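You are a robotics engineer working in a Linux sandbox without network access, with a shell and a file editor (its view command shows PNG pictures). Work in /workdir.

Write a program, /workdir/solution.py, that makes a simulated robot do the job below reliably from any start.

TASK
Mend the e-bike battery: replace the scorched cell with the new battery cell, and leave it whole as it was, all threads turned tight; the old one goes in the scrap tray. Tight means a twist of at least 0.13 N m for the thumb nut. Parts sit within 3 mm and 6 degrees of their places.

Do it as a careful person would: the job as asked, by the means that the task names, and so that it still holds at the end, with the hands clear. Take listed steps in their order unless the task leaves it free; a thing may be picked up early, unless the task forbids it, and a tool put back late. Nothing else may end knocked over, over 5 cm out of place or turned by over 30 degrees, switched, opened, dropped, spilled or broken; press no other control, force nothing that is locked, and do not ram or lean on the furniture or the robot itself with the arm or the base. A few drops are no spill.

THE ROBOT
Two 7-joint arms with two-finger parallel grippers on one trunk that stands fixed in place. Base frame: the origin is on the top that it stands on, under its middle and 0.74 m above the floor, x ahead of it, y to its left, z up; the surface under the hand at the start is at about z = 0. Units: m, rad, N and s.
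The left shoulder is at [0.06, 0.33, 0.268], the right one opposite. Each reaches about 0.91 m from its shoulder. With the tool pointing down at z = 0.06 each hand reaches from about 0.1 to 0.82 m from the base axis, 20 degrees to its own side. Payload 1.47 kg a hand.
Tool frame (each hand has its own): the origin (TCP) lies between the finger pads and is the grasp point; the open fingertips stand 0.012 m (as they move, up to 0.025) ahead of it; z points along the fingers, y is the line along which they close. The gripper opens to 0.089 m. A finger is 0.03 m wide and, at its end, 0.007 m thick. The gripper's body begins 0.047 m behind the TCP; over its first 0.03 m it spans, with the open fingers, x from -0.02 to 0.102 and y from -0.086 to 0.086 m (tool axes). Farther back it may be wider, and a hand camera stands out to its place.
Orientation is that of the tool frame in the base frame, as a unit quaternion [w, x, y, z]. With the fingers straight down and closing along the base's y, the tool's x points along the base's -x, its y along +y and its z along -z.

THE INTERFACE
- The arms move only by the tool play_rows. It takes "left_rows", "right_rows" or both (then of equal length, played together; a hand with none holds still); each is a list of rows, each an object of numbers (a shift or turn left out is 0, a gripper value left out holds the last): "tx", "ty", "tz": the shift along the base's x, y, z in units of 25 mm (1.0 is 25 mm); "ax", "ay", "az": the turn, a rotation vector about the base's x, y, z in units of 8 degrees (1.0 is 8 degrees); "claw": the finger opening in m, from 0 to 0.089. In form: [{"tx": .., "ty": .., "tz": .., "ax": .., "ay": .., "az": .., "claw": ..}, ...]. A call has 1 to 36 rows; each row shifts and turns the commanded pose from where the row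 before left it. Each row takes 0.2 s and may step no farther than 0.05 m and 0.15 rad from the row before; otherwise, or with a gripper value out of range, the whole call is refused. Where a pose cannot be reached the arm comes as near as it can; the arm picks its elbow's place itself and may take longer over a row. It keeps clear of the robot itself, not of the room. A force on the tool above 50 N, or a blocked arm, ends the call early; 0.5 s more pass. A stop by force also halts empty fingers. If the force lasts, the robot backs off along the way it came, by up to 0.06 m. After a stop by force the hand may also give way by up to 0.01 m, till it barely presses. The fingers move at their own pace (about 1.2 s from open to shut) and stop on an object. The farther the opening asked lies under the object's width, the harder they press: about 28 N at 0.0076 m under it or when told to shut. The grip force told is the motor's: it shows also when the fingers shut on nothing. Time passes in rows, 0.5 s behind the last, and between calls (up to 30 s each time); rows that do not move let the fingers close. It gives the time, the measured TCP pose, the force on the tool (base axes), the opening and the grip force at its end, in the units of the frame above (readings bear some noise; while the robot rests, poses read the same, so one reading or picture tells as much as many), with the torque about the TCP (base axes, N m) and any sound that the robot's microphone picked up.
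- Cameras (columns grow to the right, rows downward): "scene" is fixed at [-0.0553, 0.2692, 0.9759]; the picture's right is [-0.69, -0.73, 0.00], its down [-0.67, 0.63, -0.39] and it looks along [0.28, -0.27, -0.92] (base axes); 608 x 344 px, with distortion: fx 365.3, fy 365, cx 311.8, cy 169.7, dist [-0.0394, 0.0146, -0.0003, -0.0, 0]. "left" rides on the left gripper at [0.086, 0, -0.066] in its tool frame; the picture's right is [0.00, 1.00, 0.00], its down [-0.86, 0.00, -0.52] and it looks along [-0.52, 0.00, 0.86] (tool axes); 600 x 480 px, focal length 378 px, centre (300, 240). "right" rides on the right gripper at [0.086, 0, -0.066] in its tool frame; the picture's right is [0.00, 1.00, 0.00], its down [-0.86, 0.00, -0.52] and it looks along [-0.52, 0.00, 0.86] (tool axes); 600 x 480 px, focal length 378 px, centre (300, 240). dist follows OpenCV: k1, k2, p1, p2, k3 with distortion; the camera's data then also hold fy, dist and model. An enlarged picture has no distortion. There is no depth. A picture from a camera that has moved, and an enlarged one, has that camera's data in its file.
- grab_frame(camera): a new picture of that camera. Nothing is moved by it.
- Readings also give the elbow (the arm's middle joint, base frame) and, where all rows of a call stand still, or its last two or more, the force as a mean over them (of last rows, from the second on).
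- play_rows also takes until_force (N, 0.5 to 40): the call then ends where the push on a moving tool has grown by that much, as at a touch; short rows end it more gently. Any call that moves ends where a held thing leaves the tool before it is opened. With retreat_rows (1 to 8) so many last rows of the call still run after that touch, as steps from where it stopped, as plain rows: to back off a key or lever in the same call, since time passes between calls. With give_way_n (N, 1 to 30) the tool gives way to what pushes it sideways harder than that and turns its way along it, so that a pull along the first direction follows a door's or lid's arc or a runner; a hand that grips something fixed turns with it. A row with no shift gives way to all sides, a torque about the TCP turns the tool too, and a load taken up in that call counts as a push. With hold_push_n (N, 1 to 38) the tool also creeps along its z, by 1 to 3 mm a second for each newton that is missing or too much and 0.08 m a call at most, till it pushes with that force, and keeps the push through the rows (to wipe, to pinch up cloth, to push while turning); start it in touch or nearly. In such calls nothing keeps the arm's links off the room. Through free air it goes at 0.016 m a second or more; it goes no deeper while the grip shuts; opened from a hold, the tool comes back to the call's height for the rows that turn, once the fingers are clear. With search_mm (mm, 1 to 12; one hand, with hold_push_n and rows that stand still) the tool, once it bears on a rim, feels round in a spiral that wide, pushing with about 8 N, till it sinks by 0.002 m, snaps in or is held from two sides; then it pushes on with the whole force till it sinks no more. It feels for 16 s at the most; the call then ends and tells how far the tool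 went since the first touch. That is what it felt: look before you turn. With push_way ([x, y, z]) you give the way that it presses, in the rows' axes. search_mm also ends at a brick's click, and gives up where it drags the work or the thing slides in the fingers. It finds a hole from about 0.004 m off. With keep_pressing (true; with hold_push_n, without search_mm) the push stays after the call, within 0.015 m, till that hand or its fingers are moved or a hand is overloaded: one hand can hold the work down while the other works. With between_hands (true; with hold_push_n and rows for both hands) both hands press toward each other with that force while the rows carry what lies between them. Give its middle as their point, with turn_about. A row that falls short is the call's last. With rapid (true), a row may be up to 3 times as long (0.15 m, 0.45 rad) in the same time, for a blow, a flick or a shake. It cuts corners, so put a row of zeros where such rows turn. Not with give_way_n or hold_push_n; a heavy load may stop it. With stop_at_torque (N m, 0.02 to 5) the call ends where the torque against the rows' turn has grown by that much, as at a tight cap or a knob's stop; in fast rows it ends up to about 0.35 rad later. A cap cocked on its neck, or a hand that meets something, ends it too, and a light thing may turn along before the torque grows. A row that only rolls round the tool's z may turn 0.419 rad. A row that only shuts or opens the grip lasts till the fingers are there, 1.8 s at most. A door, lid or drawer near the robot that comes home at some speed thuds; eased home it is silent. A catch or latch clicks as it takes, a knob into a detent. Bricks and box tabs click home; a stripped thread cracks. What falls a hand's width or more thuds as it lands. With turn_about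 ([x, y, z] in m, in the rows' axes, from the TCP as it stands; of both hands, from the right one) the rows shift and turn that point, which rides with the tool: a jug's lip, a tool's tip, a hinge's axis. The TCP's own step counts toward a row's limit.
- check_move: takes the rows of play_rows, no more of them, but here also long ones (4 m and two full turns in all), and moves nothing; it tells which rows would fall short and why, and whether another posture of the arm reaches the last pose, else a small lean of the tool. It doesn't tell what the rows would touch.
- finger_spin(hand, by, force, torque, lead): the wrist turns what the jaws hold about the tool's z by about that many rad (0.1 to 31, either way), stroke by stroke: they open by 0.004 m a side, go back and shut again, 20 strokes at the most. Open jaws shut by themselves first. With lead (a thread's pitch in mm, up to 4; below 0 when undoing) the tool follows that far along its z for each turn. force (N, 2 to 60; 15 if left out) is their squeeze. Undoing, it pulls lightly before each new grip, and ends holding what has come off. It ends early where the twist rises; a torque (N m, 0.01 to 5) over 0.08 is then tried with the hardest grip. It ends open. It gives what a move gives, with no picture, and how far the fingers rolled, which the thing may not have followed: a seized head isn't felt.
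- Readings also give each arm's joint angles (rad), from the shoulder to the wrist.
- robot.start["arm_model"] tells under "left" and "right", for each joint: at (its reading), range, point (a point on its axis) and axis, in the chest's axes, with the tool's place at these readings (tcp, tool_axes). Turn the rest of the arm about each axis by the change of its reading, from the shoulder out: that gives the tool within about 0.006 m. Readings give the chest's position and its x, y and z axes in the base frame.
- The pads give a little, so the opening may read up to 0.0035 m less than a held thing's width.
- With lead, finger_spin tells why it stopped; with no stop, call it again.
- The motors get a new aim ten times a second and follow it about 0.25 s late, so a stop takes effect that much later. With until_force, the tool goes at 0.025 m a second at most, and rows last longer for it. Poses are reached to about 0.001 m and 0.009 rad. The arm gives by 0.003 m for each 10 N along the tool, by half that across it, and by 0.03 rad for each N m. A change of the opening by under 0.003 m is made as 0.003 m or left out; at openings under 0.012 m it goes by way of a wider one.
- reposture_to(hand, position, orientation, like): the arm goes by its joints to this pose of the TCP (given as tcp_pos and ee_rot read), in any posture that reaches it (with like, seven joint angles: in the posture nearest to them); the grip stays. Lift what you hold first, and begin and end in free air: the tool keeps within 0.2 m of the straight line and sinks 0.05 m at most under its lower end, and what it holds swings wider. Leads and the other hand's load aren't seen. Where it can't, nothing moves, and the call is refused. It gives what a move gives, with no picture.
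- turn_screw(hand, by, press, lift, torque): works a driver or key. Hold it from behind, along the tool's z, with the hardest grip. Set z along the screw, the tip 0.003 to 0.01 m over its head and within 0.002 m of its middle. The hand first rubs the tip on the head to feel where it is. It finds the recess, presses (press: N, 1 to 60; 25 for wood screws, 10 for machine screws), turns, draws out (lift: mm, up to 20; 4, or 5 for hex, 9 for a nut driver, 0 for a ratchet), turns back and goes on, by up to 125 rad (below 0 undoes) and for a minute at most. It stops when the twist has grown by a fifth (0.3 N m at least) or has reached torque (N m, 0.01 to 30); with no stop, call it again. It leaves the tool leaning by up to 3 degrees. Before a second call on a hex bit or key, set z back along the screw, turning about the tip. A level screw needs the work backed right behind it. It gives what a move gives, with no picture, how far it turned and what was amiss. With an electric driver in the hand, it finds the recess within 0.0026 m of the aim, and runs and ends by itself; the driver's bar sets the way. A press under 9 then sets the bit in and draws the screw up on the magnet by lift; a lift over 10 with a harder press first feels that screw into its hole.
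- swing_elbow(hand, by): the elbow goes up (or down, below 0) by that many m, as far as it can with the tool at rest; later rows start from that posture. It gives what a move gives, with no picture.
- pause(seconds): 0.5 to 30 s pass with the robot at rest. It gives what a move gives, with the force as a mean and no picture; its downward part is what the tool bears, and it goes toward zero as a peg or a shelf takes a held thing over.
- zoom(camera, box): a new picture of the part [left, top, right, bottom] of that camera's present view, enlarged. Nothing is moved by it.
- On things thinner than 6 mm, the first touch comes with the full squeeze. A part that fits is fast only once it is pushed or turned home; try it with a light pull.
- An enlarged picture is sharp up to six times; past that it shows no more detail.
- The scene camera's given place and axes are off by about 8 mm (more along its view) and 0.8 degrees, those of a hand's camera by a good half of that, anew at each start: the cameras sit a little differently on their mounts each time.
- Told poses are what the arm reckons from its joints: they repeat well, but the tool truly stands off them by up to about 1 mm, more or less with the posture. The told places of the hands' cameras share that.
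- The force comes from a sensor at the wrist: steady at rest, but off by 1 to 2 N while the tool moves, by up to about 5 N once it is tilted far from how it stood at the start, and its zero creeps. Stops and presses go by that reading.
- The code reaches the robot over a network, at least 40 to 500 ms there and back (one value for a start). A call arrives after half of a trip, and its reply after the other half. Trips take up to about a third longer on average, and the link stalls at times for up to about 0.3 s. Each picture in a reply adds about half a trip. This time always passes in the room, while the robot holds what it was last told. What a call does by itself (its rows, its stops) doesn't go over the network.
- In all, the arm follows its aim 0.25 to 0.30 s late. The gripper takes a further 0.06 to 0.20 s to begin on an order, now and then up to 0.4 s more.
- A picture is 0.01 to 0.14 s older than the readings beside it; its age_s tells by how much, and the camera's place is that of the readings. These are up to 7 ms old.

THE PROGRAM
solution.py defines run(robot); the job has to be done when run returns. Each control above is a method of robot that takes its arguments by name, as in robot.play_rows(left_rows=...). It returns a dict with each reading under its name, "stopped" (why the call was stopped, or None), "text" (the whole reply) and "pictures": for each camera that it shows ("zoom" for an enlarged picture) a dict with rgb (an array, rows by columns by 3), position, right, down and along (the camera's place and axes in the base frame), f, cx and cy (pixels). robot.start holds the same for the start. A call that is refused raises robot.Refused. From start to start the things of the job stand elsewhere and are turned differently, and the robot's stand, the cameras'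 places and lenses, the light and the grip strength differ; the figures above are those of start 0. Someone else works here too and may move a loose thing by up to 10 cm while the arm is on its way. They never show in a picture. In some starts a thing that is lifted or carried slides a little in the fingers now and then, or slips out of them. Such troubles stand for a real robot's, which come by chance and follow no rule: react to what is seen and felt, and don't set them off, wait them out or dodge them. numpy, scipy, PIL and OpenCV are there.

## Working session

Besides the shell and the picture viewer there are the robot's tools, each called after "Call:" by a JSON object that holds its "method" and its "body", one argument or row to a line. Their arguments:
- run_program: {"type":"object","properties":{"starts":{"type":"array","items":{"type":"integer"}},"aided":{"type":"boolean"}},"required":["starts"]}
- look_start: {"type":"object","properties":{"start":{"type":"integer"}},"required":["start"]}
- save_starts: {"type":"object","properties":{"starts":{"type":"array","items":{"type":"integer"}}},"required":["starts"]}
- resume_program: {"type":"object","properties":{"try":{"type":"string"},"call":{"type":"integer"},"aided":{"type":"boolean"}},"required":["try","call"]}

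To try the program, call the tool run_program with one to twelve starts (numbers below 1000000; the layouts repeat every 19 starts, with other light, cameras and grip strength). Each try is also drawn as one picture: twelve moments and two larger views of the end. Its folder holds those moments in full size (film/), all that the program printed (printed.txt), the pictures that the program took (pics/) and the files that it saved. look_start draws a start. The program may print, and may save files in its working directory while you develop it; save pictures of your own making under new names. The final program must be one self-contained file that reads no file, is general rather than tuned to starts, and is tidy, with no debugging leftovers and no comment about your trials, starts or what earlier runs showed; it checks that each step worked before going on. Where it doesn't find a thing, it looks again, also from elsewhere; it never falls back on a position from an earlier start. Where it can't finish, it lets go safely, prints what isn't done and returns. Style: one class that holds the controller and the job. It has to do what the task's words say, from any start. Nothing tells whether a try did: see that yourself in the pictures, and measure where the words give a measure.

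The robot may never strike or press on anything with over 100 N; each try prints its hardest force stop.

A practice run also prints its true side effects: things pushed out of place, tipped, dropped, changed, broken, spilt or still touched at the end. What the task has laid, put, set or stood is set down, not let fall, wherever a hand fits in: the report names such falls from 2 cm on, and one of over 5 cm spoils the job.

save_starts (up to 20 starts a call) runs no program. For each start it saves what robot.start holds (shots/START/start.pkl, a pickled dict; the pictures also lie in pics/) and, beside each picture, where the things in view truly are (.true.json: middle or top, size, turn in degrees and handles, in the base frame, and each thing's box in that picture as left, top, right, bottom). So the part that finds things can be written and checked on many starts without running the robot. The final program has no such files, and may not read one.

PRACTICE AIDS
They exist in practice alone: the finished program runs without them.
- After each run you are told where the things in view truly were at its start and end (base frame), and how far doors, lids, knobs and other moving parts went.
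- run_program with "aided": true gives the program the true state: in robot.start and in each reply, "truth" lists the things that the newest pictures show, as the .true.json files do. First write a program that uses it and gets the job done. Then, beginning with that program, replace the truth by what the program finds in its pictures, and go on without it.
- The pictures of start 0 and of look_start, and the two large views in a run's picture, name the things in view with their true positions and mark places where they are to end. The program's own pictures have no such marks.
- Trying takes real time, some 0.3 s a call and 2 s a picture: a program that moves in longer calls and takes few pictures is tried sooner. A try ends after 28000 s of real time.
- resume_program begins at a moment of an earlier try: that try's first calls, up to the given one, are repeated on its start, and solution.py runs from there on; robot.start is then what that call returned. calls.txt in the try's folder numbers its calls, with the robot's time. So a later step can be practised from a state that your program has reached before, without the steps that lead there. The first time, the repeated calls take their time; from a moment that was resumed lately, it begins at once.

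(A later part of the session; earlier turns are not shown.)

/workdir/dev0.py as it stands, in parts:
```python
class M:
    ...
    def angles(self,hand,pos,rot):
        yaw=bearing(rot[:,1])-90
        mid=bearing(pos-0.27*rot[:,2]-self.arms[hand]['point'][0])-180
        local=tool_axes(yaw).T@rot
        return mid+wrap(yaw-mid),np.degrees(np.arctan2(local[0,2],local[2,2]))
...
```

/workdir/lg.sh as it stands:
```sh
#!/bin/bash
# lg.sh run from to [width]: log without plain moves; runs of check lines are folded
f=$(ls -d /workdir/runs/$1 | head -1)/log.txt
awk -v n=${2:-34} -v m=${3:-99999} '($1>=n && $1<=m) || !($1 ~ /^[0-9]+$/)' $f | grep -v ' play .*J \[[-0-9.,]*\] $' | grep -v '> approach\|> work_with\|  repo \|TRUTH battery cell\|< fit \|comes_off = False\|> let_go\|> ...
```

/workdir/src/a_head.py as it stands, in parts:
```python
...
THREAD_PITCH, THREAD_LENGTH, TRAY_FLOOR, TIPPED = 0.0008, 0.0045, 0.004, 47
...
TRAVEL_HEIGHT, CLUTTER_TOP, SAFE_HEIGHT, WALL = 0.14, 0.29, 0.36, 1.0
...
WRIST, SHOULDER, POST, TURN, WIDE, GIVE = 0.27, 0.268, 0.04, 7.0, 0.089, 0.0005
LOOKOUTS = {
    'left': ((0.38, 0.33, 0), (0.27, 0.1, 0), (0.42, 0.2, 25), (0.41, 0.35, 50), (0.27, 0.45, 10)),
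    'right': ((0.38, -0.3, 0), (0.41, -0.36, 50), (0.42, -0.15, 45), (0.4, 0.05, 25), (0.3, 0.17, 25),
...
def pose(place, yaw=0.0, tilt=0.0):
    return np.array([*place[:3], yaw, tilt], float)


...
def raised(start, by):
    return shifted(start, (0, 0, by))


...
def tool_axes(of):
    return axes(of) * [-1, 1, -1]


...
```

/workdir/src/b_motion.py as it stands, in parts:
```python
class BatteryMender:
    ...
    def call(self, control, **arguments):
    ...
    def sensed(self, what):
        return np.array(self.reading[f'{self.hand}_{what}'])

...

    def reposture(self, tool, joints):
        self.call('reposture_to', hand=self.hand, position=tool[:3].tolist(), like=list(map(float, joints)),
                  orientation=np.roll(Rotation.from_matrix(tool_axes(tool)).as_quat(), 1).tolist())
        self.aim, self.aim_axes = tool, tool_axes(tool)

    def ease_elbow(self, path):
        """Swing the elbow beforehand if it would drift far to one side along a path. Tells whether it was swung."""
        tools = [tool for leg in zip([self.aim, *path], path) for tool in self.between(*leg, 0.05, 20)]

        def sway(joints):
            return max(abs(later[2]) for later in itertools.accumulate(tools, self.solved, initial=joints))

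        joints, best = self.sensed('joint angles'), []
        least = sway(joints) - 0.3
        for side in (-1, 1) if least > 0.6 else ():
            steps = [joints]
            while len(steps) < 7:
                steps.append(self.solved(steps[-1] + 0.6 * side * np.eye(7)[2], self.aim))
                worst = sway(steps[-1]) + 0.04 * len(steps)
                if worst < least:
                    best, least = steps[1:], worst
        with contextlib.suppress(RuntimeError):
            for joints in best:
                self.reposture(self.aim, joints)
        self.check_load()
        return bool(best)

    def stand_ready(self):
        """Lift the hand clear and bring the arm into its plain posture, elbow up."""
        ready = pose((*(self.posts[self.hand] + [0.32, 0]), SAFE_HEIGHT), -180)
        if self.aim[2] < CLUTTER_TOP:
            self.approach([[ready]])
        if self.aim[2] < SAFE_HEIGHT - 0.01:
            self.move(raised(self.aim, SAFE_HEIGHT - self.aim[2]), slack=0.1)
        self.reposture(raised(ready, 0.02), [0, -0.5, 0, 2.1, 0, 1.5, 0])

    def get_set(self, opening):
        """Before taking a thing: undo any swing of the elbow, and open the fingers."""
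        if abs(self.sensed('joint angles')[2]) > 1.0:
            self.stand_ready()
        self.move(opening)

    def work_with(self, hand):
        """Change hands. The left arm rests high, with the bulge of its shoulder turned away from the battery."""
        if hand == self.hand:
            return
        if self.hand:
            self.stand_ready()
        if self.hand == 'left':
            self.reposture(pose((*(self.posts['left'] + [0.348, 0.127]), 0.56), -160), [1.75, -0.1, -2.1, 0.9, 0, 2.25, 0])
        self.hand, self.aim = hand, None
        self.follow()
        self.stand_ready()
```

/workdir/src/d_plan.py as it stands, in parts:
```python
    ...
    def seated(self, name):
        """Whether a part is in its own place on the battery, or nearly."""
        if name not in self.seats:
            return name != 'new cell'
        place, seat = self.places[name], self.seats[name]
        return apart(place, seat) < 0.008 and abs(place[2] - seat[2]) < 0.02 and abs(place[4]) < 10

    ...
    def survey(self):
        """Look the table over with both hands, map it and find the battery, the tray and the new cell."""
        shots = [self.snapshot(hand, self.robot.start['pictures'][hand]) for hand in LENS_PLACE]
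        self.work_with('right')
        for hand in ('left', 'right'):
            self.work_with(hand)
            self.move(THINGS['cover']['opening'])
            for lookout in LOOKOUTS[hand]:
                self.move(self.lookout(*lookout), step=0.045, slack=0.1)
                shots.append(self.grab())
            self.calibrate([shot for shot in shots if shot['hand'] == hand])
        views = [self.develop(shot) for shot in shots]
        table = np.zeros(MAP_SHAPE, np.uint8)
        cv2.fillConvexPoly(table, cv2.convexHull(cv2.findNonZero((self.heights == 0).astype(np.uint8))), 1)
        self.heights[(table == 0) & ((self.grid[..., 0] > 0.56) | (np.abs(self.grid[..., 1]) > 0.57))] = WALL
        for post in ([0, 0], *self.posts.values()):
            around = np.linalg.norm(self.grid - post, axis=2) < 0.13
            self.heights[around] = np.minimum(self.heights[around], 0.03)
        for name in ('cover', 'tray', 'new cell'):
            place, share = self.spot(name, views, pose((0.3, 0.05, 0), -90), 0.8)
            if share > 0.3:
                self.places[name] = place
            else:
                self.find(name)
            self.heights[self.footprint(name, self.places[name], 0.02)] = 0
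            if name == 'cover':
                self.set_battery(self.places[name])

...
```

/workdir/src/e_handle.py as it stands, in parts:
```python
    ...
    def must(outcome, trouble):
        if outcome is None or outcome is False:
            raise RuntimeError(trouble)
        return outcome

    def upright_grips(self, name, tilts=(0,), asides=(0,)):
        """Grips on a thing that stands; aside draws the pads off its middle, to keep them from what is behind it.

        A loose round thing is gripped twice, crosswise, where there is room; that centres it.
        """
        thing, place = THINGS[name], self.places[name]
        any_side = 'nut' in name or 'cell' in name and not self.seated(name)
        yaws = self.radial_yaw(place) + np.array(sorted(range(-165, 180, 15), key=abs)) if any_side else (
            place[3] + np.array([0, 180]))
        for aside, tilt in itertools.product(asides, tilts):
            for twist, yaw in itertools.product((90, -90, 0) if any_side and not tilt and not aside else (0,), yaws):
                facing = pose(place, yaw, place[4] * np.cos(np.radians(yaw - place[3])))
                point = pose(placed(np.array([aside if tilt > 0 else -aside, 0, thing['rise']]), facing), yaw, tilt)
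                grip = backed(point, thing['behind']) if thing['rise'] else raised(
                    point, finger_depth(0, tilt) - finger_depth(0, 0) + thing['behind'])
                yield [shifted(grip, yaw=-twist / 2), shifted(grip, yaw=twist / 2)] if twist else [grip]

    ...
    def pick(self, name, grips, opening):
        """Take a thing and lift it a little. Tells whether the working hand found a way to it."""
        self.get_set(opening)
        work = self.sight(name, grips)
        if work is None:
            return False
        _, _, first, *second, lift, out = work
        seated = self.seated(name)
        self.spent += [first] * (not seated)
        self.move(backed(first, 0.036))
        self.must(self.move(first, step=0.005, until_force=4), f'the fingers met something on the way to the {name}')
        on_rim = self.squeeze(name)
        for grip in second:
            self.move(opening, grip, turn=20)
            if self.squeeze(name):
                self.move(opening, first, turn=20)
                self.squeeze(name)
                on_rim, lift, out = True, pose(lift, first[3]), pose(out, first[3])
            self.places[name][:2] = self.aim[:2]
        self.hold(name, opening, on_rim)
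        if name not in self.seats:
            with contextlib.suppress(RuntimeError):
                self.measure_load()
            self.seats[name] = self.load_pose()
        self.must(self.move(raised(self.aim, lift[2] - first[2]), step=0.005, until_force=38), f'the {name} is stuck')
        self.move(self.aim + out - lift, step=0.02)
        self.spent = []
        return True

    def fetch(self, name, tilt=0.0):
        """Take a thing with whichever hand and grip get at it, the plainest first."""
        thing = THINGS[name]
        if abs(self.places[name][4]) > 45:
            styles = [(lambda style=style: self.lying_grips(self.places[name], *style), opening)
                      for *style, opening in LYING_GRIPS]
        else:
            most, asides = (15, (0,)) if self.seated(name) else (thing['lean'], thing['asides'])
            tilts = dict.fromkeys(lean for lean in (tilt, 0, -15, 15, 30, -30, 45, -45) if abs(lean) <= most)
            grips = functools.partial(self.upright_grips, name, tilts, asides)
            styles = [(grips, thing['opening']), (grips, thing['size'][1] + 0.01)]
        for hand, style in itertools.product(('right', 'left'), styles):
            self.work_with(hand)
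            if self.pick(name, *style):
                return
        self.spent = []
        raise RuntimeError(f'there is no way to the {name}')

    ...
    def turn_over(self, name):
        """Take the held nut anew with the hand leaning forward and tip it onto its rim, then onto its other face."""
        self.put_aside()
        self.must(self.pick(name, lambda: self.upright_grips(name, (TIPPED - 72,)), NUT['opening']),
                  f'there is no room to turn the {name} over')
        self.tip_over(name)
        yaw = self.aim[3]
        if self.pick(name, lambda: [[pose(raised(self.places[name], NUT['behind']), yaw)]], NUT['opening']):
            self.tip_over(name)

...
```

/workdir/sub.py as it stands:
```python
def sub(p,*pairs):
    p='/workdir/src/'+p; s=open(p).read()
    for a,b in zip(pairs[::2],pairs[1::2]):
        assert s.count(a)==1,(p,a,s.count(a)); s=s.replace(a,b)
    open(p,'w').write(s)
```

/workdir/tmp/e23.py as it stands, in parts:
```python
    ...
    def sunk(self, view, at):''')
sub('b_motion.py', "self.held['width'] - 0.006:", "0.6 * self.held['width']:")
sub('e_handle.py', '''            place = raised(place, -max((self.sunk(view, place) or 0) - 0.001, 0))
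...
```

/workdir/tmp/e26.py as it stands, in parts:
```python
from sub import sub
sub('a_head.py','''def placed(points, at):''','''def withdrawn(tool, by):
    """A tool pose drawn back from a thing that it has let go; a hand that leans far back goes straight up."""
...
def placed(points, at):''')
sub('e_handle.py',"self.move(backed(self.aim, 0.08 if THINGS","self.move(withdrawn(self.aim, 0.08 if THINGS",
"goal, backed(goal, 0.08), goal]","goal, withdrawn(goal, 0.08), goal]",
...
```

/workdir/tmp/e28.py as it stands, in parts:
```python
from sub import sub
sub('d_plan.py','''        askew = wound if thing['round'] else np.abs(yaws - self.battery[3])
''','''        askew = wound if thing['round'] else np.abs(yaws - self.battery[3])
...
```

```bash
cd /workdir && ./lg.sh 049_start261 225 1000 200 | grep -v 'TRUTH\|touch_down\|approach =\|> put ~\|spot' | head -150
```

```text
 233 441.5 > seat [[[0.275 0.0302 0.1414 -89.5706 0.4746], [0.275 0.0302 0.1062 -89.5706 0.4746]]] 0.003
 238 449.2 > measure_load
 241 452.3 play 14 {'until_force': 3.0} aim [0.275 0.0305 0.0886 -89.5706 -0.5926] at [0.2757, 0.0306, 0.1235] w 0.0239 g 27.8 F [-0.4, -0.6, -0.2] J [0.9,-0.0,0.2,2.4,-0.0,0.8,-0.5] !! stopped in row
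 242 454.2 play 9 {'until_force': 6} aim [0.275 0.0305 0.0886 -89.5706 -0.5926] at [0.2749, 0.0313, 0.1067] w 0.0239 g 27.5 F [-1.1, -1.3, 1.0] J [0.9,0.0,0.2,2.4,-0.0,0.7,-0.5] !! stopped in row 7: t
 244 456.7 > put_on second nut
 244 456.7 > fetch second nut 0
 244 456.7 > pick second nut ~ 0.04
 254 471.7 < pick RAISED the fingers missed the second nut
 254 471.7 < fetch RAISED the fingers missed the second nut
 254 471.7 < put_on RAISED the fingers missed the second nut
 254 471.7 > recover
 256 474.5 > put_on second nut
 256 474.5 > fetch second nut 0
 256 474.5 > pick second nut ~ 0.04
 273 492.9 FORCED FLIP
 273 492.9 > turn_over second nut
 273 492.9 > put_aside
 276 499.1 play 10 {'until_force': 3.0} aim [0.38 -0.4 0.0095 -194.9433 0.] at [0.3806, -0.4001, 0.0278] w 0.0205 g 27.9 F [-0.4, -0.7, 1.2] J [-0.4,-0.0,0.2,2.8,0.0,0.4,0.0] !! stopped in row 7: touc
 279 501.4 > pick second nut ~ 0.04
 291 513.4 > tip_over second nut
 297 523.4 play 10 {'until_force': 3.0} aim [0.3479 -0.359 0.012 -239.9433 47.] at [0.3482, -0.3589, 0.0284] w 0.0205 g 27.9 F [-0.2, 0.4, 0.8] J [0.2,-0.0,0.2,2.9,-1.5,0.8,2.8] !! stopped in row 8: t
 300 525.8 > pick second nut ~ 0.04
 312 538.6 > tip_over second nut
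 315 544.1 play 10 {'until_force': 3.0} aim [0.3421 -0.3664 0.012 -239.9433 47.] at [0.3411, -0.3659, 0.0285] w 0.0196 g 28.0 F [0.2, 0.0, 0.9] J [0.3,-0.0,0.0,2.9,-1.5,0.8,2.8] !! stopped in row 8: t
 318 546.4 > fetch second nut 0
 318 546.4 > pick second nut ~ 0.04
 335 565.4 > screw_on second nut
 336 565.4 > seat ~ 0.007
 342 579.5 > measure_load
 345 583.1 play 12 {'until_force': 3.0} aim [0.2742 0.1673 0.0965 -23.3056 0.] at [0.2746, 0.1676, 0.1149] w 0.0196 g 27.8 F [-0.3, -0.9, 1.1] J [1.0,0.4,0.1,1.9,-0.1,0.9,-1.5] !! stopped in row 9: to
 346 584.7 > turn_over second nut
 346 584.7 > put_aside
 350 597.1 play 10 {'until_force': 3.0} aim [0.35 -0.37 0.0095 -194.9433 0.] at [0.3499, -0.3702, 0.0273] w 0.0196 g 28.0 F [-0.3, -0.2, 0.9] J [0.1,-0.1,-0.2,2.9,-0.1,0.4,0.2] !! stopped in row 8: to
 353 599.5 > pick second nut ~ 0.04
 365 611.3 > tip_over second nut
 370 619.7 play 10 {'until_force': 3.0} aim [0.3479 -0.359 0.012 -239.9433 47.] at [0.3482, -0.3583, 0.0285] w 0.02 g 27.9 F [-0.2, -0.2, 0.5] J [0.0,-0.0,0.3,2.9,-1.5,0.8,2.8] !! stopped in row 8: to
 373 622.1 > pick second nut ~ 0.04
 385 634.8 > tip_over second nut
 388 640.4 play 10 {'until_force': 3.0} aim [0.3421 -0.3664 0.012 -239.9433 47.] at [0.3427, -0.3661, 0.0285] w 0.0196 g 27.9 F [-0.4, 0.0, 1.0] J [0.2,-0.0,0.1,2.9,-1.5,0.8,2.8] !! stopped in row 8: 
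 391 643.3 < screw_on = False (4.1s)
 391 643.3 > fetch second nut 0
 391 643.3 > pick second nut ~ 0.04
 408 662.3 > screw_on second nut
 409 662.3 > seat ~ 0.007
 412 672.7 > measure_load
 415 675.9 play 12 {'until_force': 3.0} aim [0.2742 0.1673 0.0965 -23.3056 0.] at [0.2746, 0.1678, 0.1227] w 0.0196 g 28.0 F [-0.6, -2.4, 0.6] J [1.3,0.4,-0.2,1.9,0.1,0.9,-1.6] !! stopped in row 7: to
 416 677.2 play 7 {'until_force': 6} aim [0.2742 0.1673 0.0965 -23.3056 0.] at [0.2743, 0.1676, 0.1194] w 0.0196 g 28.0 F [0.0, -0.9, 0.9] J [1.3,0.4,-0.2,1.9,0.1,0.9,-1.6] !! stopped in row 4: touch
 442 759.0 play 8 {'stop_at_torque': 0.1} aim [0.2742 0.1673 0.1145 -203.3056 0.] at [0.2741, 0.1676, 0.114] w 0.0196 g 27.9 F [-0.2, -2.6, 1.6] J [1.3,0.4,-0.2,1.9,0.1,0.9,-1.1] !! stopped in row 3: 
 444 767.1 play 36 {'stop_at_torque': 0.24} aim [0.2742 0.1673 0.1145 -83.3056 0.] at [0.2738, 0.1679, 0.1141] w 0.02 g 27.9 F [-0.3, -1.4, 1.2] J [1.3,0.4,-0.1,1.9,0.1,0.9,-1.4] !! stopped in row 10:
 445 768.8 < screw_on = True (0.9s)
 445 768.8 > put_on first nut
 445 768.8 > fetch first nut 0
 445 768.8 > pick first nut ~ 0.04
 459 788.2 FORCED FLIP
 459 788.2 > turn_over first nut
 459 788.2 > put_aside
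 462 793.9 play 10 {'until_force': 3.0} aim [0.38 0.18 0.0095 -119.9433 0.] at [0.3812, 0.1815, 0.0283] w 0.0205 g 28.1 F [0.2, -0.6, 1.2] J [1.2,0.7,-0.2,1.6,0.2,0.8,-0.2] !! stopped in row 8: touch
 465 796.5 > pick first nut ~ 0.04
 477 811.3 > tip_over first nut
 481 824.8 play 10 {'until_force': 3.0} aim [0.3379 -0.349 0.012 -239.9433 47.] at [0.3388, -0.35, 0.0282] w 0.02 g 27.8 F [0.2, -0.2, 1.2] J [1.0,-0.0,-0.6,2.9,-1.5,0.8,2.8] !! stopped in row 8: touc
 484 827.1 > pick first nut ~ 0.04
 501 844.7 > tip_over first nut
 504 850.3 play 10 {'until_force': 3.0} aim [0.3421 -0.3564 0.012 -239.9433 47.] at [0.3428, -0.3563, 0.0282] w 0.0196 g 28.3 F [0.5, 0.1, 1.0] J [-0.0,-0.0,0.4,2.9,-1.5,0.8,2.8] !! stopped in row 8: 
 507 852.6 > fetch first nut 0
 507 852.6 > pick first nut ~ 0.04
 521 869.1 > screw_on first nut
 522 869.1 > seat ~ 0.007
 524 875.5 > measure_load
 527 878.6 play 12 {'until_force': 3.0} aim [0.2745 -0.1068 0.0965 -43.8585 0.] at [0.2754, -0.1063, 0.124] w 0.02 g 27.6 F [-0.2, -1.5, 0.2] J [1.3,-0.4,-0.5,2.7,-0.3,0.8,-1.3] !! stopped in row 7: t
 528 880.1 play 7 {'until_force': 6} aim [0.2745 -0.1068 0.0965 -43.8585 0.] at [0.2747, -0.1068, 0.1148] w 0.02 g 28.0 F [0.1, -0.9, 0.9] J [1.3,-0.4,-0.5,2.8,-0.3,0.8,-1.4] !! stopped in row 5: touc
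 529 881.8 > turn_over first nut
 529 881.8 > put_aside
 532 891.2 play 10 {'until_force': 3.0} aim [0.35 -0.37 0.0095 -194.9433 0.] at [0.35, -0.3702, 0.0275] w 0.02 g 28.2 F [0.0, -0.7, 1.5] J [0.4,-0.1,-0.6,2.9,-0.2,0.4,0.2] !! stopped in row 7: touch
 535 894.0 > pick first nut ~ 0.04
 547 906.3 > tip_over first nut
 550 913.4 play 10 {'until_force': 3.0} aim [0.3479 -0.359 0.012 -239.9433 47.] at [0.3489, -0.3579, 0.0283] w 0.02 g 28.0 F [0.0, 0.3, 1.0] J [0.1,0.0,0.3,2.9,-1.5,0.8,2.8] !! stopped in row 8: touch
 556 919.2 > pick first nut ~ 0.04
 574 937.5 > tip_over first nut
 580 946.4 play 10 {'until_force': 3.0} aim [0.3521 -0.3664 0.012 -239.9433 47.] at [0.352, -0.3661, 0.0284] w 0.02 g 27.6 F [0.2, 0.1, 1.0] J [0.2,0.0,0.1,2.9,-1.5,0.8,2.8] !! stopped in row 8: touch
 583 949.5 < screw_on = False (4.4s)
 583 949.5 > fetch first nut 0
 583 949.5 > pick first nut ~ 0.04
 597 967.3 > screw_on first nut
 597 967.3 > tip_over first nut
 605 981.1 play 10 {'until_force': 3.0} aim [0.3421 -0.3664 0.012 -239.9433 47.] at [0.3417, -0.3675, 0.0282] w 0.0196 g 28.3 F [0.3, -0.6, 1.3] J [1.0,-0.0,-0.6,2.9,-1.5,0.8,2.8] !! stopped in row 8:
 608 983.4 < screw_on = False (0.7s)
 608 983.4 > fetch first nut 0
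 608 983.4 > pick first nut ~ 0.04
 628 1005.8 > screw_on first nut
 629 1005.8 > seat ~ 0.007
 631 1012.0 > measure_load
 634 1015.5 play 12 {'until_force': 3.0} aim [0.2745 -0.1068 0.0965 -43.8585 0.] at [0.2747, -0.1073, 0.1146] w 0.02 g 27.8 F [-0.1, -0.7, 1.2] J [1.0,-0.4,-0.2,2.8,-0.1,0.7,-1.5] !! stopped in row 9:
 635 1017.2 > turn_over first nut
 635 1017.2 > put_aside
 638 1026.8 play 10 {'until_force': 3.0} aim [0.35 -0.37 0.0095 -194.9433 0.] at [0.3503, -0.3697, 0.0273] w 0.02 g 27.6 F [0.6, -0.4, 0.9] J [0.1,-0.1,-0.3,2.9,-0.1,0.4,0.2] !! stopped in row 8: touc
 641 1029.3 > pick first nut ~ 0.04
 653 1041.3 > tip_over first nut
 658 1049.8 play 10 {'until_force': 3.0} aim [0.3479 -0.359 0.012 -239.9433 47.] at [0.3484, -0.3591, 0.0283] w 0.0205 g 27.8 F [0.5, 0.1, 0.8] J [0.1,-0.0,0.3,2.9,-1.5,0.8,2.8] !! stopped in row 8: t
 661 1052.2 > pick first nut ~ 0.04
 673 1065.0 > tip_over first nut
 676 1070.7 play 10 {'until_force': 3.0} aim [0.3521 -0.3664 0.012 -239.9433 47.] at [0.3522, -0.3658, 0.0285] w 0.02 g 27.7 F [0.2, 0.0, 1.4] J [0.3,-0.0,0.0,2.9,-1.5,0.8,2.8] !! stopped in row 8: to
 679 1074.0 < screw_on = False (4.0s)
 679 1074.0 < put_on RAISED the first nut cannot be brought to its place
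 679 1074.0 > recover
 681 1077.4 > put_on first nut
 681 1077.4 > fetch first nut 0
 681 1077.4 > pick first nut ~ 0.04
 698 1096.3 > screw_on first nut
 699 1096.3 > seat ~ 0.007
 701 1102.9 > measure_load
 704 1106.6 play 13 {'until_force': 3.0} aim [0.2745 -0.1068 0.0965 -43.8585 0.] at [0.2748, -0.1066, 0.1143] w 0.02 g 27.7 F [0.6, -0.6, 1.0] J [1.0,-0.4,-0.2,2.8,-0.1,0.7,-1.5] !! stopped in row 10:
 705 1108.3 > turn_over first nut
 705 1108.3 > put_aside
 708 1117.8 play 10 {'until_force': 3.0} aim [0.35 -0.37 0.0095 -194.9433 0.] at [0.3502, -0.3701, 0.0272] w 0.02 g 27.8 F [0.4, -0.6, 0.4] J [0.1,-0.1,-0.2,2.9,-0.1,0.4,0.2] !! stopped in row 8: touc
 711 1120.3 > pick first nut ~ 0.04
 723 1132.2 > tip_over first nut
 728 1140.5 play 10 {'until_force': 3.0} aim [0.3479 -0.359 0.012 -239.9433 47.] at [0.3484, -0.3579, 0.0285] w 0.0205 g 28.2 F [0.3, -0.1, 1.1] J [0.0,0.0,0.3,2.9,-1.5,0.8,2.8] !! stopped in row 8: t
 731 1143.5 > pick first nut ~ 0.04
 743 1156.2 > tip_over first nut
 746 1161.7 play 10 {'until_force': 3.0} aim [0.3521 -0.3664 0.012 -239.9433 47.] at [0.353, -0.3663, 0.0286] w 0.02 g 27.6 F [0.8, -0.6, -0.1] J [0.2,-0.0,0.1,2.9,-1.5,0.8,2.8] !! stopped in row 8: t
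 749 1164.0 < screw_on = False (3.6s)
 749 1164.0 > fetch first nut 0
 749 1164.0 > pick first nut ~ 0.04
 766 1182.9 > screw_on first nut
 767 1182.9 > seat ~ 0.007
 769 1189.5 > measure_load
 772 1192.6 play 12 {'until_force': 3.0} aim [0.2745 -0.1068 0.0965 -43.8585 0.] at [0.2751, -0.1066, 0.1236] w 0.02 g 28.0 F [0.4, -1.7, -0.4] J [1.0,-0.4,-0.2,2.7,-0.1,0.8,-1.5] !! stopped in row 7:
 773 1194.1 play 7 {'until_force': 6} aim [0.2745 -0.1068 0.0965 -43.8585 0.] at [0.2753, -0.1066, 0.1145] w 0.02 g 27.3 F [0.2, -1.5, 0.7] J [1.0,-0.4,-0.2,2.8,-0.1,0.7,-1.5] !! stopped in row 5: tou
 774 1195.8 > turn_over first nut
 774 1195.8 > put_aside
 777 1205.5 play 10 {'until_force': 3.0} aim [0.35 -0.37 0.0095 -194.9433 0.] at [0.35, -0.3696, 0.027] w 0.02 g 28.0 F [0.4, -0.8, 0.4] J [0.1,-0.1,-0.2,2.9,-0.1,0.4,0.2] !! stopped in row 7: touch
 780 1207.8 > pick first nut ~ 0.04
 792 1219.6 > tip_over first nut
 797 1228.0 play 10 {'until_force': 3.0} aim [0.3479 -0.359 0.012 -239.9433 47.] at [0.3481, -0.3591, 0.0287] w 0.0205 g 27.6 F [0.3, -0.3, 0.7] J [-0.3,-0.0,0.6,2.9,-1.5,0.8,2.8] !! stopped in row 8:
 800 1230.6 > pick first nut ~ 0.04
 812 1243.2 > tip_over first nut
 815 1248.8 play 10 {'until_force': 3.0} aim [0.3521 -0.3664 0.012 -239.9433 47.] at [0.3534, -0.3666, 0.029] w 0.02 g 27.5 F [0.7, -0.6, 0.0] J [0.0,-0.0,0.3,2.9,-1.5,0.8,2.8] !! stopped in row 8: to
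 818 1251.4 < screw_on = False (3.5s)
 818 1251.4 > fetch first nut 0
 818 1251.4 > pick first nut ~ 0.04
 832 1268.2 > screw_on first nut
 833 1268.2 > seat ~ 0.007
 835 1275.0 > measure_load
 838 1278.6 play 12 {'until_force': 3.0} aim [0.2745 -0.1068 0.0965 -43.8585 0.] at [0.2751, -0.1066, 0.1153] w 0.0196 g 27.9 F [0.3, -0.5, 0.5] J [1.2,-0.4,-0.4,2.8,-0.2,0.8,-1.4] !! stopped in row 9
 839 1280.2 > turn_over first nut
 839 1280.2 > put_aside
 842 1289.7 play 10 {'until_force': 3.0} aim [0.35 -0.37 0.0095 -194.9433 0.] at [0.3504, -0.3701, 0.0282] w 0.0196 g 27.7 F [0.1, -0.8, 1.3] J [0.3,-0.1,-0.5,2.9,-0.2,0.4,0.2] !! stopped in row 7: to
 845 1292.3 > pick first nut ~ 0.04
 857 1304.2 > tip_over first nut
 860 1311.2 play 10 {'until_force': 3.0} aim [0.3479 -0.359 0.012 -239.9433 47.] at [0.349, -0.3591, 0.0285] w 0.02 g 28.2 F [0.0, 0.3, 0.9] J [-0.0,-0.0,0.4,2.9,-1.5,0.8,2.8] !! stopped in row 8: tou
```

```bash
cd /workdir && for s in 261 257 258 267 270 271 272; do echo == $s; grep -n 'TRUTH thumb\|TRUTH nut\|> tip_over\|> turn_over\|screw_on = True' runs/049_start$s/log.txt | awk '$2>230' | sed 's/^[0-9]*: *//; s/  */ /g' | cut -c1-100 | awk '{printf "%s | ", $0} /turn_over|screw_on/{print ""}' | cut -c1-700; echo; done
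```

```text
== 261
251 466.9 TRUTH thumb nut [0.475, -0.433, 0.007] -80.0 1 | 260 477.9 TRUTH thumb nut [0.516, -0.458, 0.007] -90.0 0 | 273 492.9 > turn_over second nut | 
279 501.4 TRUTH thumb nut [0.38, -0.4, 0.007] -134.0 0 | 291 513.4 > tip_over second nut | 300 525.8 TRUTH thumb nut [0.358, -0.378, 0.01] -148.0 90 | 312 538.6 > tip_over second nut | 318 546.4 TRUTH thumb nut [0.343, -0.373, 0.007] -98.0 180 | 346 584.7 > turn_over second nut | 
365 611.3 > tip_over second nut | 373 622.1 TRUTH thumb nut [0.355, -0.373, 0.01] -153.0 90 | 385 634.8 > tip_over second nut | 391 643.3 TRUTH thumb nut [0.345, -0.37, 0.007] -101.0 0 | 445 768.8 < screw_on = True (0.9s) | 
452 777.0 TRUTH thumb nut [0.382, 0.181, 0.007] 15.0 0 | 459 788.2 > turn_over first nut | 
477 811.3 > tip_over first nut | 484 827.1 TRUTH thumb nut [0.342, -0.372, 0.01] -149.0 90 | 501 844.7 > tip_over first nut | 507 852.6 TRUTH thumb nut [0.345, -0.362, 0.007] -133.0 180 | 529 881.8 > turn_over first nut | 
535 894.0 TRUTH thumb nut [0.35, -0.371, 0.007] 178.0 180 | 547 906.3 > tip_over first nut | 553 915.7 TRUTH thumb nut [0.378, -0.365, 0.01] -155.0 90 | 574 937.5 > tip_over first nut | 583 949.5 TRUTH thumb nut [0.357, -0.378, 0.01] 144.0 90 | 597 967.3 > tip_over first nut | 635 1017.2 > turn_over first nut | 
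641 1029.3 TRUTH thumb nut [0.35, -0.37, 0.007] -4.0 180 | 653 1041.3 > tip_over first nut | 661 1052.2 TRUTH thumb nut [0.363, -0.387, 0.007] -49.0 180 | 673 1065.0 > tip_over first nut | 679 1074.0 TRUTH thumb nut [0.363, -0.385, 0.007] -48.0 180 | 705 1108.3 > turn_over first nut | 
711 1120.3 TRUTH thumb nut [0.35, -0.37, 0.007] -94.0 180 | 723 1132.2 > tip_over first nut | 731 1143.5 TRUTH thumb nut [0.363, -0.386, 0.007] -141.0 180 | 743 1156.2 > tip_over first nut | 774 1195.8 > turn_over first nut | 
792 1219.6 > tip_over first nut | 800 1230.6 TRUTH thumb nut [0.367, -0.388, 0.007] 141.0 180 | 812 1243.2 > tip_over first nut | 818 1251.4 TRUTH thumb nut [0.363, -0.383, 0.007] 138.0 180 | 839 1280.2 > turn_over first nut | 
845 1292.3 TRUTH thumb nut [0.35, -0.37, 0.007] 90.0 180 | 857 1304.2 > tip_over first nut | 863 1313.5 TRUTH thumb nut [0.352, -0.376, 0.01] 29.0 90 | 875 1326.3 > tip_over first nut | 881 1334.2 TRUTH thumb nut [0.345, -0.372, 0.007] 40.0 0 | 933 1457.8 < screw_on = True (0.8s) | 
937 1462.1 TRUTH thumb nut [0.275, -0.107, 0.094] 116.0 0 | 

== 257
277 549.6 TRUTH thumb nut [0.17, 0.119, 0.007] 6.0 0 | 284 560.7 > turn_over second nut | 
302 581.6 > tip_over second nut | 319 599.8 TRUTH thumb nut [0.157, 0.117, 0.01] -15.0 90 | 324 607.1 > tip_over second nut | 337 623.6 TRUTH thumb nut [0.159, 0.111, 0.007] 31.0 180 | 354 648.0 > turn_over second nut | 
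372 669.7 > tip_over second nut | 390 691.2 > tip_over second nut | 418 721.5 TRUTH thumb nut [0.156, 0.11, 0.007] -38.0 0 | 462 844.5 < screw_on = True (0.8s) | 
467 854.6 TRUTH thumb nut [0.33, -0.22, 0.007] -75.0 0 | 475 863.1 > turn_over first nut | 
486 881.8 TRUTH thumb nut [0.16, 0.118, 0.007] 24.0 0 | 498 893.5 > tip_over first nut | 504 902.8 TRUTH thumb nut [0.275, 0.167, 0.094] -34.0 0 | 504 902.8 TRUTH thumb nut [0.156, 0.097, 0.007] -55.0 180 | 516 915.5 > tip_over first nut | 522 925.0 TRUTH thumb nut [0.275, 0.167, 0.094] -34.0 0 | 522 925.0 TRUTH thumb nut [0.161, 0.124, 0.007] -58.0 180 | 543 952.3 > turn_over first nut | 
549 962.3 TRUTH thumb nut [0.159, 0.119, 0.007] -120.0 180 | 561 974.1 > tip_over first nut | 567 983.3 TRUTH thumb nut [0.275, 0.167, 0.094] -34.0 0 | 567 983.3 TRUTH thumb nut [0.159, 0.112, 0.01] 165.0 90 | 579 995.9 > tip_over first nut | 585 1005.3 TRUTH thumb nut [0.275, 0.167, 0.094] -34.0 0 | 585 1005.3 TRUTH thumb nut [0.157, 0.109, 0.007] 92.0 0 | 634 1125.7 < screw_on = True (0.8s) | 

== 258
281 531.5 TRUTH thumb nut [0.27, 0.119, 0.007] -49.0 0 | 333 615.5 > turn_over second nut | 
339 625.2 TRUTH thumb nut [0.279, -0.031, 0.007] -54.0 0 | 351 639.7 > tip_over second nut | 361 654.5 TRUTH thumb nut [0.28, -0.014, 0.01] 2.0 90 | 369 664.9 > tip_over second nut | 382 682.1 TRUTH thumb nut [0.278, -0.018, 0.007] 26.0 180 | 410 716.3 > turn_over second nut | 
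418 729.7 TRUTH thumb nut [0.278, -0.033, 0.007] 32.0 180 | 430 744.3 > tip_over second nut | 444 763.5 TRUTH thumb nut [0.28, -0.038, 0.01] 5.0 90 | 452 773.6 > tip_over second nut | 465 791.8 TRUTH thumb nut [0.282, -0.04, 0.007] -34.0 0 | 528 945.6 < screw_on = True (1.3s) | 
542 961.8 > turn_over first nut | 
548 972.2 TRUTH thumb nut [0.28, -0.031, 0.007] -4.0 0 | 560 986.9 > tip_over first nut | 573 1005.0 TRUTH thumb nut [0.281, -0.035, 0.01] -1.0 90 | 581 1015.4 > tip_over first nut | 591 1030.1 TRUTH thumb nut [0.277, 0.001, 0.007] -31.0 180 | 613 1064.6 > turn_over first nut | 
619 1075.4 TRUTH thumb nut [0.278, -0.043, 0.007] -28.0 180 | 631 1089.9 > tip_over first nut | 641 1104.4 TRUTH thumb nut [0.275, -0.038, 0.01] 6.0 90 | 649 1114.7 > tip_over first nut | 665 1136.0 TRUTH thumb nut [0.277, 0.001, 0.007] -32.0 0 | 715 1270.5 < screw_on = True (0.9s) | 

== 267
243 490.9 > turn_over second nut | 
256 506.4 TRUTH thumb nut [0.161, 0.01, 0.007] -53.0 0 | 256 506.4 TRUTH thumb nut [0.14, 0.11, 0.007] 33.0 0 | 261 514.4 > tip_over second nut | 279 541.5 > tip_over second nut | 285 551.4 TRUTH thumb nut [0.381, 0.152, 0.007] 46.0 180 | 306 582.1 > turn_over second nut | 
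324 609.7 > tip_over second nut | 342 634.2 > tip_over second nut | 348 644.1 TRUTH thumb nut [0.381, 0.167, 0.007] -7.0 180 | 369 676.5 > turn_over second nut | 
387 704.6 > tip_over second nut | 405 729.3 > tip_over second nut | 411 739.0 TRUTH thumb nut [0.38, 0.17, 0.007] -62.0 180 | 432 770.0 > turn_over second nut | 
450 797.4 > tip_over second nut | 468 822.1 > tip_over second nut | 476 833.4 TRUTH thumb nut [0.381, 0.15, 0.007] 82.0 0 | 530 971.7 < screw_on = True (0.9s) | 
534 978.1 TRUTH thumb nut [0.14, 0.11, 0.007] 33.0 0 | 544 991.9 > turn_over first nut | 
562 1015.2 > tip_over first nut | 580 1040.1 > tip_over first nut | 607 1081.0 > turn_over first nut | 
613 1092.7 TRUTH thumb nut [0.34, -0.221, 0.007] -145.0 180 | 625 1106.4 > tip_over first nut | 646 1140.0 > tip_over first nut | 659 1157.4 TRUTH thumb nut [0.155, 0.111, 0.007] 10.0 0 | 701 1283.2 < screw_on = True (0.8s) | 

== 270
239 457.6 TRUTH thumb nut [0.219, -0.08, 0.007] -1.0 0 | 249 470.1 > turn_over second nut | 
255 477.9 TRUTH thumb nut [0.21, -0.079, 0.007] -45.0 0 | 267 489.4 > tip_over second nut | 276 501.4 TRUTH thumb nut [0.212, -0.083, 0.01] 31.0 90 | 288 513.7 > tip_over second nut | 329 563.6 > turn_over second nut | 
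340 577.5 TRUTH thumb nut [0.21, -0.081, 0.007] -133.0 180 | 352 589.2 > tip_over second nut | 360 599.8 TRUTH thumb nut [0.208, -0.089, 0.01] 31.0 90 | 372 612.3 > tip_over second nut | 378 624.3 TRUTH thumb nut [0.2, -0.082, 0.007] -3.0 0 | 378 624.3 TRUTH thumb nut [0.331, 0.15, 0.007] -3.0 0 | 387 632.8 TRUTH thumb nut [0.2, -0.082, 0.007] -3.0 0 | 438 755.7 < screw_on = True (1.1s) | 
455 772.3 > turn_over first nut | 
461 779.7 TRUTH thumb nut [0.331, 0.18, 0.007] -4.0 0 | 473 793.4 > tip_over first nut | 479 805.6 TRUTH thumb nut [0.216, -0.082, 0.01] 29.0 90 | 491 817.9 > tip_over first nut | 500 831.9 TRUTH thumb nut [0.201, -0.083, 0.007] -71.0 180 | 526 861.5 > turn_over first nut | 
532 871.4 TRUTH thumb nut [0.21, -0.08, 0.007] -116.0 180 | 544 883.0 > tip_over first nut | 555 897.6 TRUTH thumb nut [0.207, -0.071, 0.007] -58.0 180 | 567 910.0 > tip_over first nut | 575 923.2 TRUTH thumb nut [0.214, -0.078, 0.007] -162.0 180 | 601 955.4 > turn_over first nut | 
619 976.8 > tip_over first nut | 629 990.2 TRUTH thumb nut [0.211, -0.088, 0.01] -149.0 90 | 641 1002.9 > tip_over first nut | 649 1015.7 TRUTH thumb nut [0.199, -0.082, 0.007] 36.0 0 | 703 1136.3 < screw_on = True (0.8s) | 

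== 271
231 437.0 TRUTH thumb nut [0.37, -0.029, 0.007] -29.0 0 | 239 445.1 > turn_over second nut | 
249 458.2 TRUTH thumb nut [0.159, 0.118, 0.007] 0.0 0 | 257 466.3 > tip_over second nut | 270 480.5 TRUTH thumb nut [0.162, 0.13, 0.007] 19.0 0 | 275 487.3 > tip_over second nut | 298 516.1 TRUTH thumb nut [0.161, 0.126, 0.007] 38.0 0 | 343 627.6 < screw_on = True (0.8s) | 
351 639.6 TRUTH thumb nut [0.389, 0.149, 0.007] 5.0 0 | 358 650.1 > turn_over first nut | 
371 664.9 TRUTH thumb nut [0.39, 0.131, 0.007] 84.0 0 | 376 671.7 > tip_over first nut | 389 687.9 TRUTH thumb nut [0.381, 0.056, 0.01] -16.0 90 | 397 696.3 > tip_over first nut | 564 930.3 TRUTH thumb nut [0.276, 0.043, 0.094] -56.0 180 | 575 942.6 > turn_over first nut | 
585 954.9 TRUTH thumb nut [0.16, 0.121, 0.007] -86.0 180 | 593 962.8 > tip_over first nut | 606 976.8 TRUTH thumb nut [0.154, 0.114, 0.01] -16.0 90 | 611 983.6 > tip_over first nut | 621 997.6 TRUTH thumb nut [0.158, 0.109, 0.007] 35.0 0 | 666 1112.1 < screw_on = True (0.8s) | 

== 272
231 511.3 TRUTH thumb nut [0.12, 0.1, 0.007] 17.0 0 | 231 511.3 TRUTH thumb nut [0.31, -0.11, 0.007] 9.0 0 | 234 513.3 TRUTH thumb nut [0.12, 0.1, 0.007] 17.0 0 | 234 513.3 TRUTH thumb nut [0.31, -0.11, 0.007] 9.0 0 | 275 582.3 TRUTH thumb nut [0.12, 0.1, 0.007] 17.0 0 | 275 582.3 TRUTH thumb nut [0.31, -0.11, 0.007] 9.0 0 | 278 584.5 TRUTH thumb nut [0.12, 0.1, 0.007] 17.0 0 | 278 584.5 TRUTH thumb nut [0.31, -0.11, 0.007] 9.0 0 | 285 597.3 > turn_over second nut | 
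307 626.9 > tip_over second nut | 327 655.4 > tip_over second nut | 337 671.9 TRUTH thumb nut [0.113, 0.093, 0.007] 63.0 180 | 337 671.9 TRUTH thumb nut [0.31, -0.11, 0.007] 9.0 0 | 340 674.0 TRUTH thumb nut [0.113, 0.093, 0.007] 63.0 180 | 340 674.0 TRUTH thumb nut [0.31, -0.11, 0.007] 9.0 0 | 357 705.0 > turn_over second nut | 
377 728.4 TRUTH thumb nut [0.341, 0.211, 0.007] -15.0 180 | 377 728.4 TRUTH thumb nut [0.31, -0.11, 0.007] 9.0 0 | 382 737.5 > tip_over second nut | 389 761.4 TRUTH thumb nut [0.511, -0.328, 0.01] -90.0 90 | 389 761.4 TRUTH thumb nut [0.31, -0.11, 0.007] 9.0 0 | 397 771.0 TRUTH thumb nut [0.511, -0.328, 0.01] -90.0 90 | 397 771.0 TRUTH thumb nut [0.31, -0.11, 0.007] 9.0 0 | 400 772.9 TRUTH thumb nut [0.511, -0.328, 0.01] -90.0 90 | 400 772.9 TRUTH thumb nut [0.31, -0.11, 0.007] 9.0 0 | 405 781.4 > tip_over second nut | 411 791.2 TRUTH thumb nut [0.51, -0.331, 0.007] -49.0 0 | 411 791.2 TRUTH thumb nut [0.31, -0.11, 0.007] 9.0 0 | 415 797.0 TRUTH thumb nut [0.51, -0.331, 0.007] -49.0 0 | 415 
478 947.8 > turn_over first nut | 
484 958.0 TRUTH thumb nut [0.31, -0.11, 0.007] -77.0 0 | 496 974.9 > tip_over first nut | 505 988.7 TRUTH thumb nut [0.305, -0.095, 0.01] -107.0 90 | 517 1004.1 > tip_over first nut | 523 1013.2 TRUTH thumb nut [0.299, -0.107, 0.007] -134.0 180 | 544 1047.0 > turn_over first nut | 
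559 1068.2 TRUTH thumb nut [0.34, 0.21, 0.007] 124.0 180 | 564 1077.3 > tip_over first nut | 574 1096.4 TRUTH thumb nut [0.322, -0.104, 0.007] -4.0 180 | 586 1111.9 > tip_over first nut | 592 1120.9 TRUTH thumb nut [0.314, -0.111, 0.007] -2.0 180 | 618 1160.2 > turn_over first nut | 
638 1190.2 > tip_over first nut | 647 1207.7 TRUTH thumb nut [0.302, -0.099, 0.01] 74.0 90 | 662 1226.5 > tip_over first nut | 668 1235.4 TRUTH thumb nut [0.3, -0.108, 0.007] 35.0 0 | 719 1371.6 < screw_on = True (1.0s) | 
723 1380.0 TRUTH thumb nut [0.225, 0.043, 0.094] 20.0 0 | 
```

```bash
cd /workdir && cp -r src src_049 && cat > tmp/e29.py <<'E'
from sub import sub
sub('b_motion.py', '''    def reposture(self, tool, joints):
        self.call('reposture_to', hand=self.hand, position=tool[:3].tolist(), like=list(map(float, joints)),
                  orientation=np.roll(Rotation.from_matrix(tool_axes(tool)).as_quat(), 1).tolist())
        self.aim, self.aim_axes = tool, tool_axes(tool)
''', '''    def reposture(self, tool, joints):
        """Go to a pose in the posture nearest to some joint angles. Tells whether the arm found a way."""
        try:
            self.call('reposture_to', hand=self.hand, position=tool[:3].tolist(), like=list(map(float, joints)),
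                      orientation=np.roll(Rotation.from_matrix(tool_axes(tool)).as_quat(), 1).tolist())
        except RuntimeError:
            return False
        self.aim, self.aim_axes = tool, tool_axes(tool)
        return True

    def take_posture(self, tool, joints):
        self.must(any(self.reposture(raised(tool, up), joints) for up in (0, 0.02, 0.04)),
                  f'the {self.hand} arm finds no way into its posture')
''', '''        with contextlib.suppress(RuntimeError):
            for joints in best:
                self.reposture(self.aim, joints)
''', '''        for joints in best:
            if not self.reposture(self.aim, joints):
                break
''', '''        self.reposture(raised(ready, 0.02), [0, -0.5, 0, 2.1, 0, 1.5, 0])
''', '''        self.take_posture(raised(ready, 0.02), PLAIN_POSTURE)
''', '''        """Before taking a thing: undo any swing of the elbow, and open the fingers."""
        if abs(self.sensed('joint angles')[2]) > 1.0:
''', '''        """Before taking a thing: undo any swing of the elbow or flip of the wrist, and open the fingers."""
        _, _, elbow, _, forearm, wrist, _ = self.sensed('joint angles')
        if abs(elbow) > 1.0 or abs(forearm) > 1.8 or wrist < 0.1:
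''', '''            self.reposture(pose((*(self.posts['left'] + [0.348, 0.127]), 0.56), -160), [1.75, -0.1, -2.1, 0.9, 0, 2.25, 0])
''', '''            self.take_posture(pose((*(self.posts['left'] + [0.348, 0.127]), 0.56), -160), RESTING_POSTURE)
''')
sub('a_head.py', '''LOOKOUTS = {
    'left': ((0.38, 0.33, 0)''', '''PLAIN_POSTURE, RESTING_POSTURE = (0, -0.5, 0, 2.1, 0, 1.5, 0), (1.75, -0.1, -2.1, 0.9, 0, 2.25, 0)
LOOKOUTS = {
    'left': ((0.38, 0.33, 0)''')
sub('d_plan.py', '''        for post in ([0, 0], *self.posts.values()):
            heights[np.linalg.norm(self.grid - post, axis=2) < POST + 0.01 * margin] = CLUTTER_TOP
''', '''        for post in self.posts.values():
            heights = np.maximum(heights, 0.065 * (np.linalg.norm(self.grid - post, axis=2) < 0.07))
        for post in ([0, 0], *self.posts.values()):
            heights[np.linalg.norm(self.grid - post, axis=2) < POST + 0.01 * margin] = CLUTTER_TOP
''')
sub('e_handle.py', '''    def upright_grips(self, name, tilts=(0,), asides=(0,)):''', '''    def upright_grips(self, name, tilts=(0,), asides=(0,), higher=0.0):''',
''', 0, thing['rise']]), facing), yaw, tilt)''', ''', 0, thing['rise'] + higher]), facing), yaw, tilt)''',
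'''            styles = [(grips, thing['opening']), (grips, thing['size'][1] + 0.01)]
''', '''            higher = 0.01 * ('cell' in name and not self.seated(name))
            styles = [(grips, thing['opening']), (functools.partial(grips, higher), thing['size'][1] + 0.01)]
''', '''self.upright_grips(name, (TIPPED - 72,))''', '''self.upright_grips(name, (-33, -25))''')
E
PYTHONPATH=. python tmp/e29.py && python res.py 049_start256 190 && grep -n 'grip_suits' -A6 src/f_job.py | head -8
```

```text
1523 final.py
state at call 190 step 7
19:    def grip_suits(self):
20-        """Whether the held thing can go to its place as it is gripped."""
21-        name, tool = self.held['name'], self.tool_for(np.zeros(5))
22-        lean, aside = {'cover': (5, 0.01), 'bar': (30, 0.1), 'old cell': (180, 0.1), 'new cell': (20, 0.004)}.get(name, (5, 0.002))
23-        return abs(tool[4]) < lean and np.hypot(*tool[:2]) < aside and not self.held['twist']
24-
25-    def bring(self, name, deliver, tilt=0.0):
--
```

Call:
{"method": "resume_program", "body": {
  "try": "049_start256",
  "call": 190,
  "aided": true
}}

```text
start 256: the program ran to its end; ended at 936 s after 278 calls; force stops 0; side effects: none; picture: runs/050_start256/film.png
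truly, at the start (base frame, m): battery cell middle [0.149, 0.305, 0.035], turned 153.0 degrees; battery cover middle [0.275, 0.13, 0.06], turned -90.0 degrees; pack scrap top [0.143, -0.111, 0.004], turned -57.0 degrees; cell block middle [0.275, 0.46, 0.011], turned -90.0 degrees; battery leaflet middle [0.485, 0.001, 0.133], turned -70.0 degrees
truly, at the end (base frame, m): battery cover middle [0.275, 0.13, 0.06], turned -90.0 degrees; scorched cell middle [0.141, -0.111, 0.039], turned -110.0 degrees; pack scrap top [0.143, -0.111, 0.004], turned -57.0 degrees
The battery is mended.
```

```bash
cd /workdir && ./lg.sh 050_start256 190 330 220 | grep -v TRUTH | head -50
```

```text
 190 444.9 > fit_new_cell
 190 444.9 > fetch new cell 0
 190 444.9 > pick new cell ~ 0.042
 192 446.9 check: right row 16: the arm would meet the robot's body; short by 0.039 m and 0.0 rad; another posture of the arm reaches the last pose)
   ...62 checks
 255 463.0 < pick = False (4.6s)
 255 463.0 > pick new cell ~ 0.031
 257 476.6 check: right row 15: the arm would meet the robot's body; short by 0.031 m and 0.0 rad; another posture of the arm reaches the last pose)
   ...20 checks
 278 490.8 < approach = [[0.1796 0.2921 0.1569 -203.0145 -15.], [0.1701 0.2962 0.1182 -203.0145 -15.], [0.1605 0.3002 0.0796 -203.0145 -15.], [0.1605 0.3002 0.0876 -203.0145 -15.], [0.1725 0.2951 0.1359 -203.0145 -15.]] 
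 279 490.8 < spot new cell [<view 279>] [0.1494 0.3049 0.035 -180. 0.] 0.14 = [[0.1503 0.304 0.035 -180. 0.], 0.9821] 
 287 503.1 > put_aside
 287 503.1 > put ~
 291 513.1 < approach = [[0.2486 -0.0814 0.1166 -135.0443 -15.], [0.2486 -0.0814 0.0796 -135.0443 -15.], [0.2632 -0.0668 0.1569 -135.0443 -15.], [0.2486 -0.0814 0.0796 -135.0443 -15.]] (1.1s)
 292 516.2 play 14 {'until_force': 3.0} aim [0.2486 -0.0814 0.0616 -135.0443 -15.] at [0.249, -0.0816, 0.0795] w 0.0208 g 26.9 F [-0.6, 0.3, 1.6] J [0.7,-0.1,0.2,2.6,0.1,0.9,0.1] !! stopped in row 11: touch
 292 516.2 < touch_down [0.2486 -0.0814 0.0796 -135.0443 -15.] = -9.111e-05 
 295 518.8 < spot new cell [<view 295>] [0.2405 -0.0901 0.0349 -134.8575 0.] 0.14 = [[0.2392 -0.0912 0.035 -180. 0.], 0.7768] 
 295 518.8 > fetch new cell 0
 295 518.8 > pick new cell ~ 0.042
 298 524.7 < approach = [[0.2392 -0.0912 0.15 -171.8785 0.], [0.2392 -0.0912 0.11 -171.8785 0.], [0.2392 -0.0912 0.07 -171.8785 0.], [0.2392 -0.0912 0.07 -81.8785 0.], [0.2392 -0.0912 0.092 -81.8785 0.], [0.2392 -0.0912 
 299 524.7 < spot new cell [<view 299>] [0.2392 -0.0912 0.035 -180. 0.] 0.14 = [[0.2389 -0.0911 0.035 -180. 0.], 0.7946] 
 309 540.4 > seat ~ 0.008
 311 545.5 < approach = [[0.2749 0.1416 0.18 -90.0443 0.], [0.2749 0.1416 0.0784 -90.0443 0.]] 
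 311 545.5 > measure_load
 312 545.5 < sunk <view 312> [0.2753 0.1414 0.1454 -89.8563 -0.2197] = 0.001 
 314 553.5 play 30 {'until_force': 3.0} aim [0.2749 0.1416 0.0604 -90.0443 0.] at [0.275, 0.1419, 0.0805] w 0.0208 g 28.4 F [-0.4, 0.1, 0.8] J [1.0,0.4,0.2,2.0,-0.1,0.7,-0.4] !! stopped in row 27: touch
 314 553.5 < touch_down [0.2749 0.1416 0.0784 -90.0443 0.] = 0.002085 
 316 556.3 > cell_in_seat new cell
 316 556.3 > inspect_row
 318 561.0 < approach = [[0.2255 0.1297 0.19 -0.0443 0.]] 
 319 561.0 < inspect_row = [<view 319>, ~] 
 319 561.0 < sunk <view 319> [0.2749 0.1416 0.043 -90.0443 0.] = -0.0005 
 319 561.0 < cell_in_seat = [[0.2749 0.1416 0.0435 -90.0443 0.], 1] 
 319 561.0 > put_on bar
 319 561.0 > fetch bar 0
 319 561.0 > pick bar ~ 0.045
 322 568.5 < approach = [[0.1322 0.0132 0.1374 -104.7131 0.], [0.1602 0.1196 0.1374 -104.7131 0.], [0.1602 0.1196 0.0274 -104.7131 0.], [0.1602 0.1196 0.0494 -104.7131 0.], [0.1602 0.1196 0.0494 -104.7131 0.]] 
 323 568.5 < spot bar [<view 323>] [0.1602 0.1196 0.0043 -104.7131 0.] 0.14 = [[0.16 0.1198 0.0043 -104.6169 0.], 0.9835] (1.1s)
```

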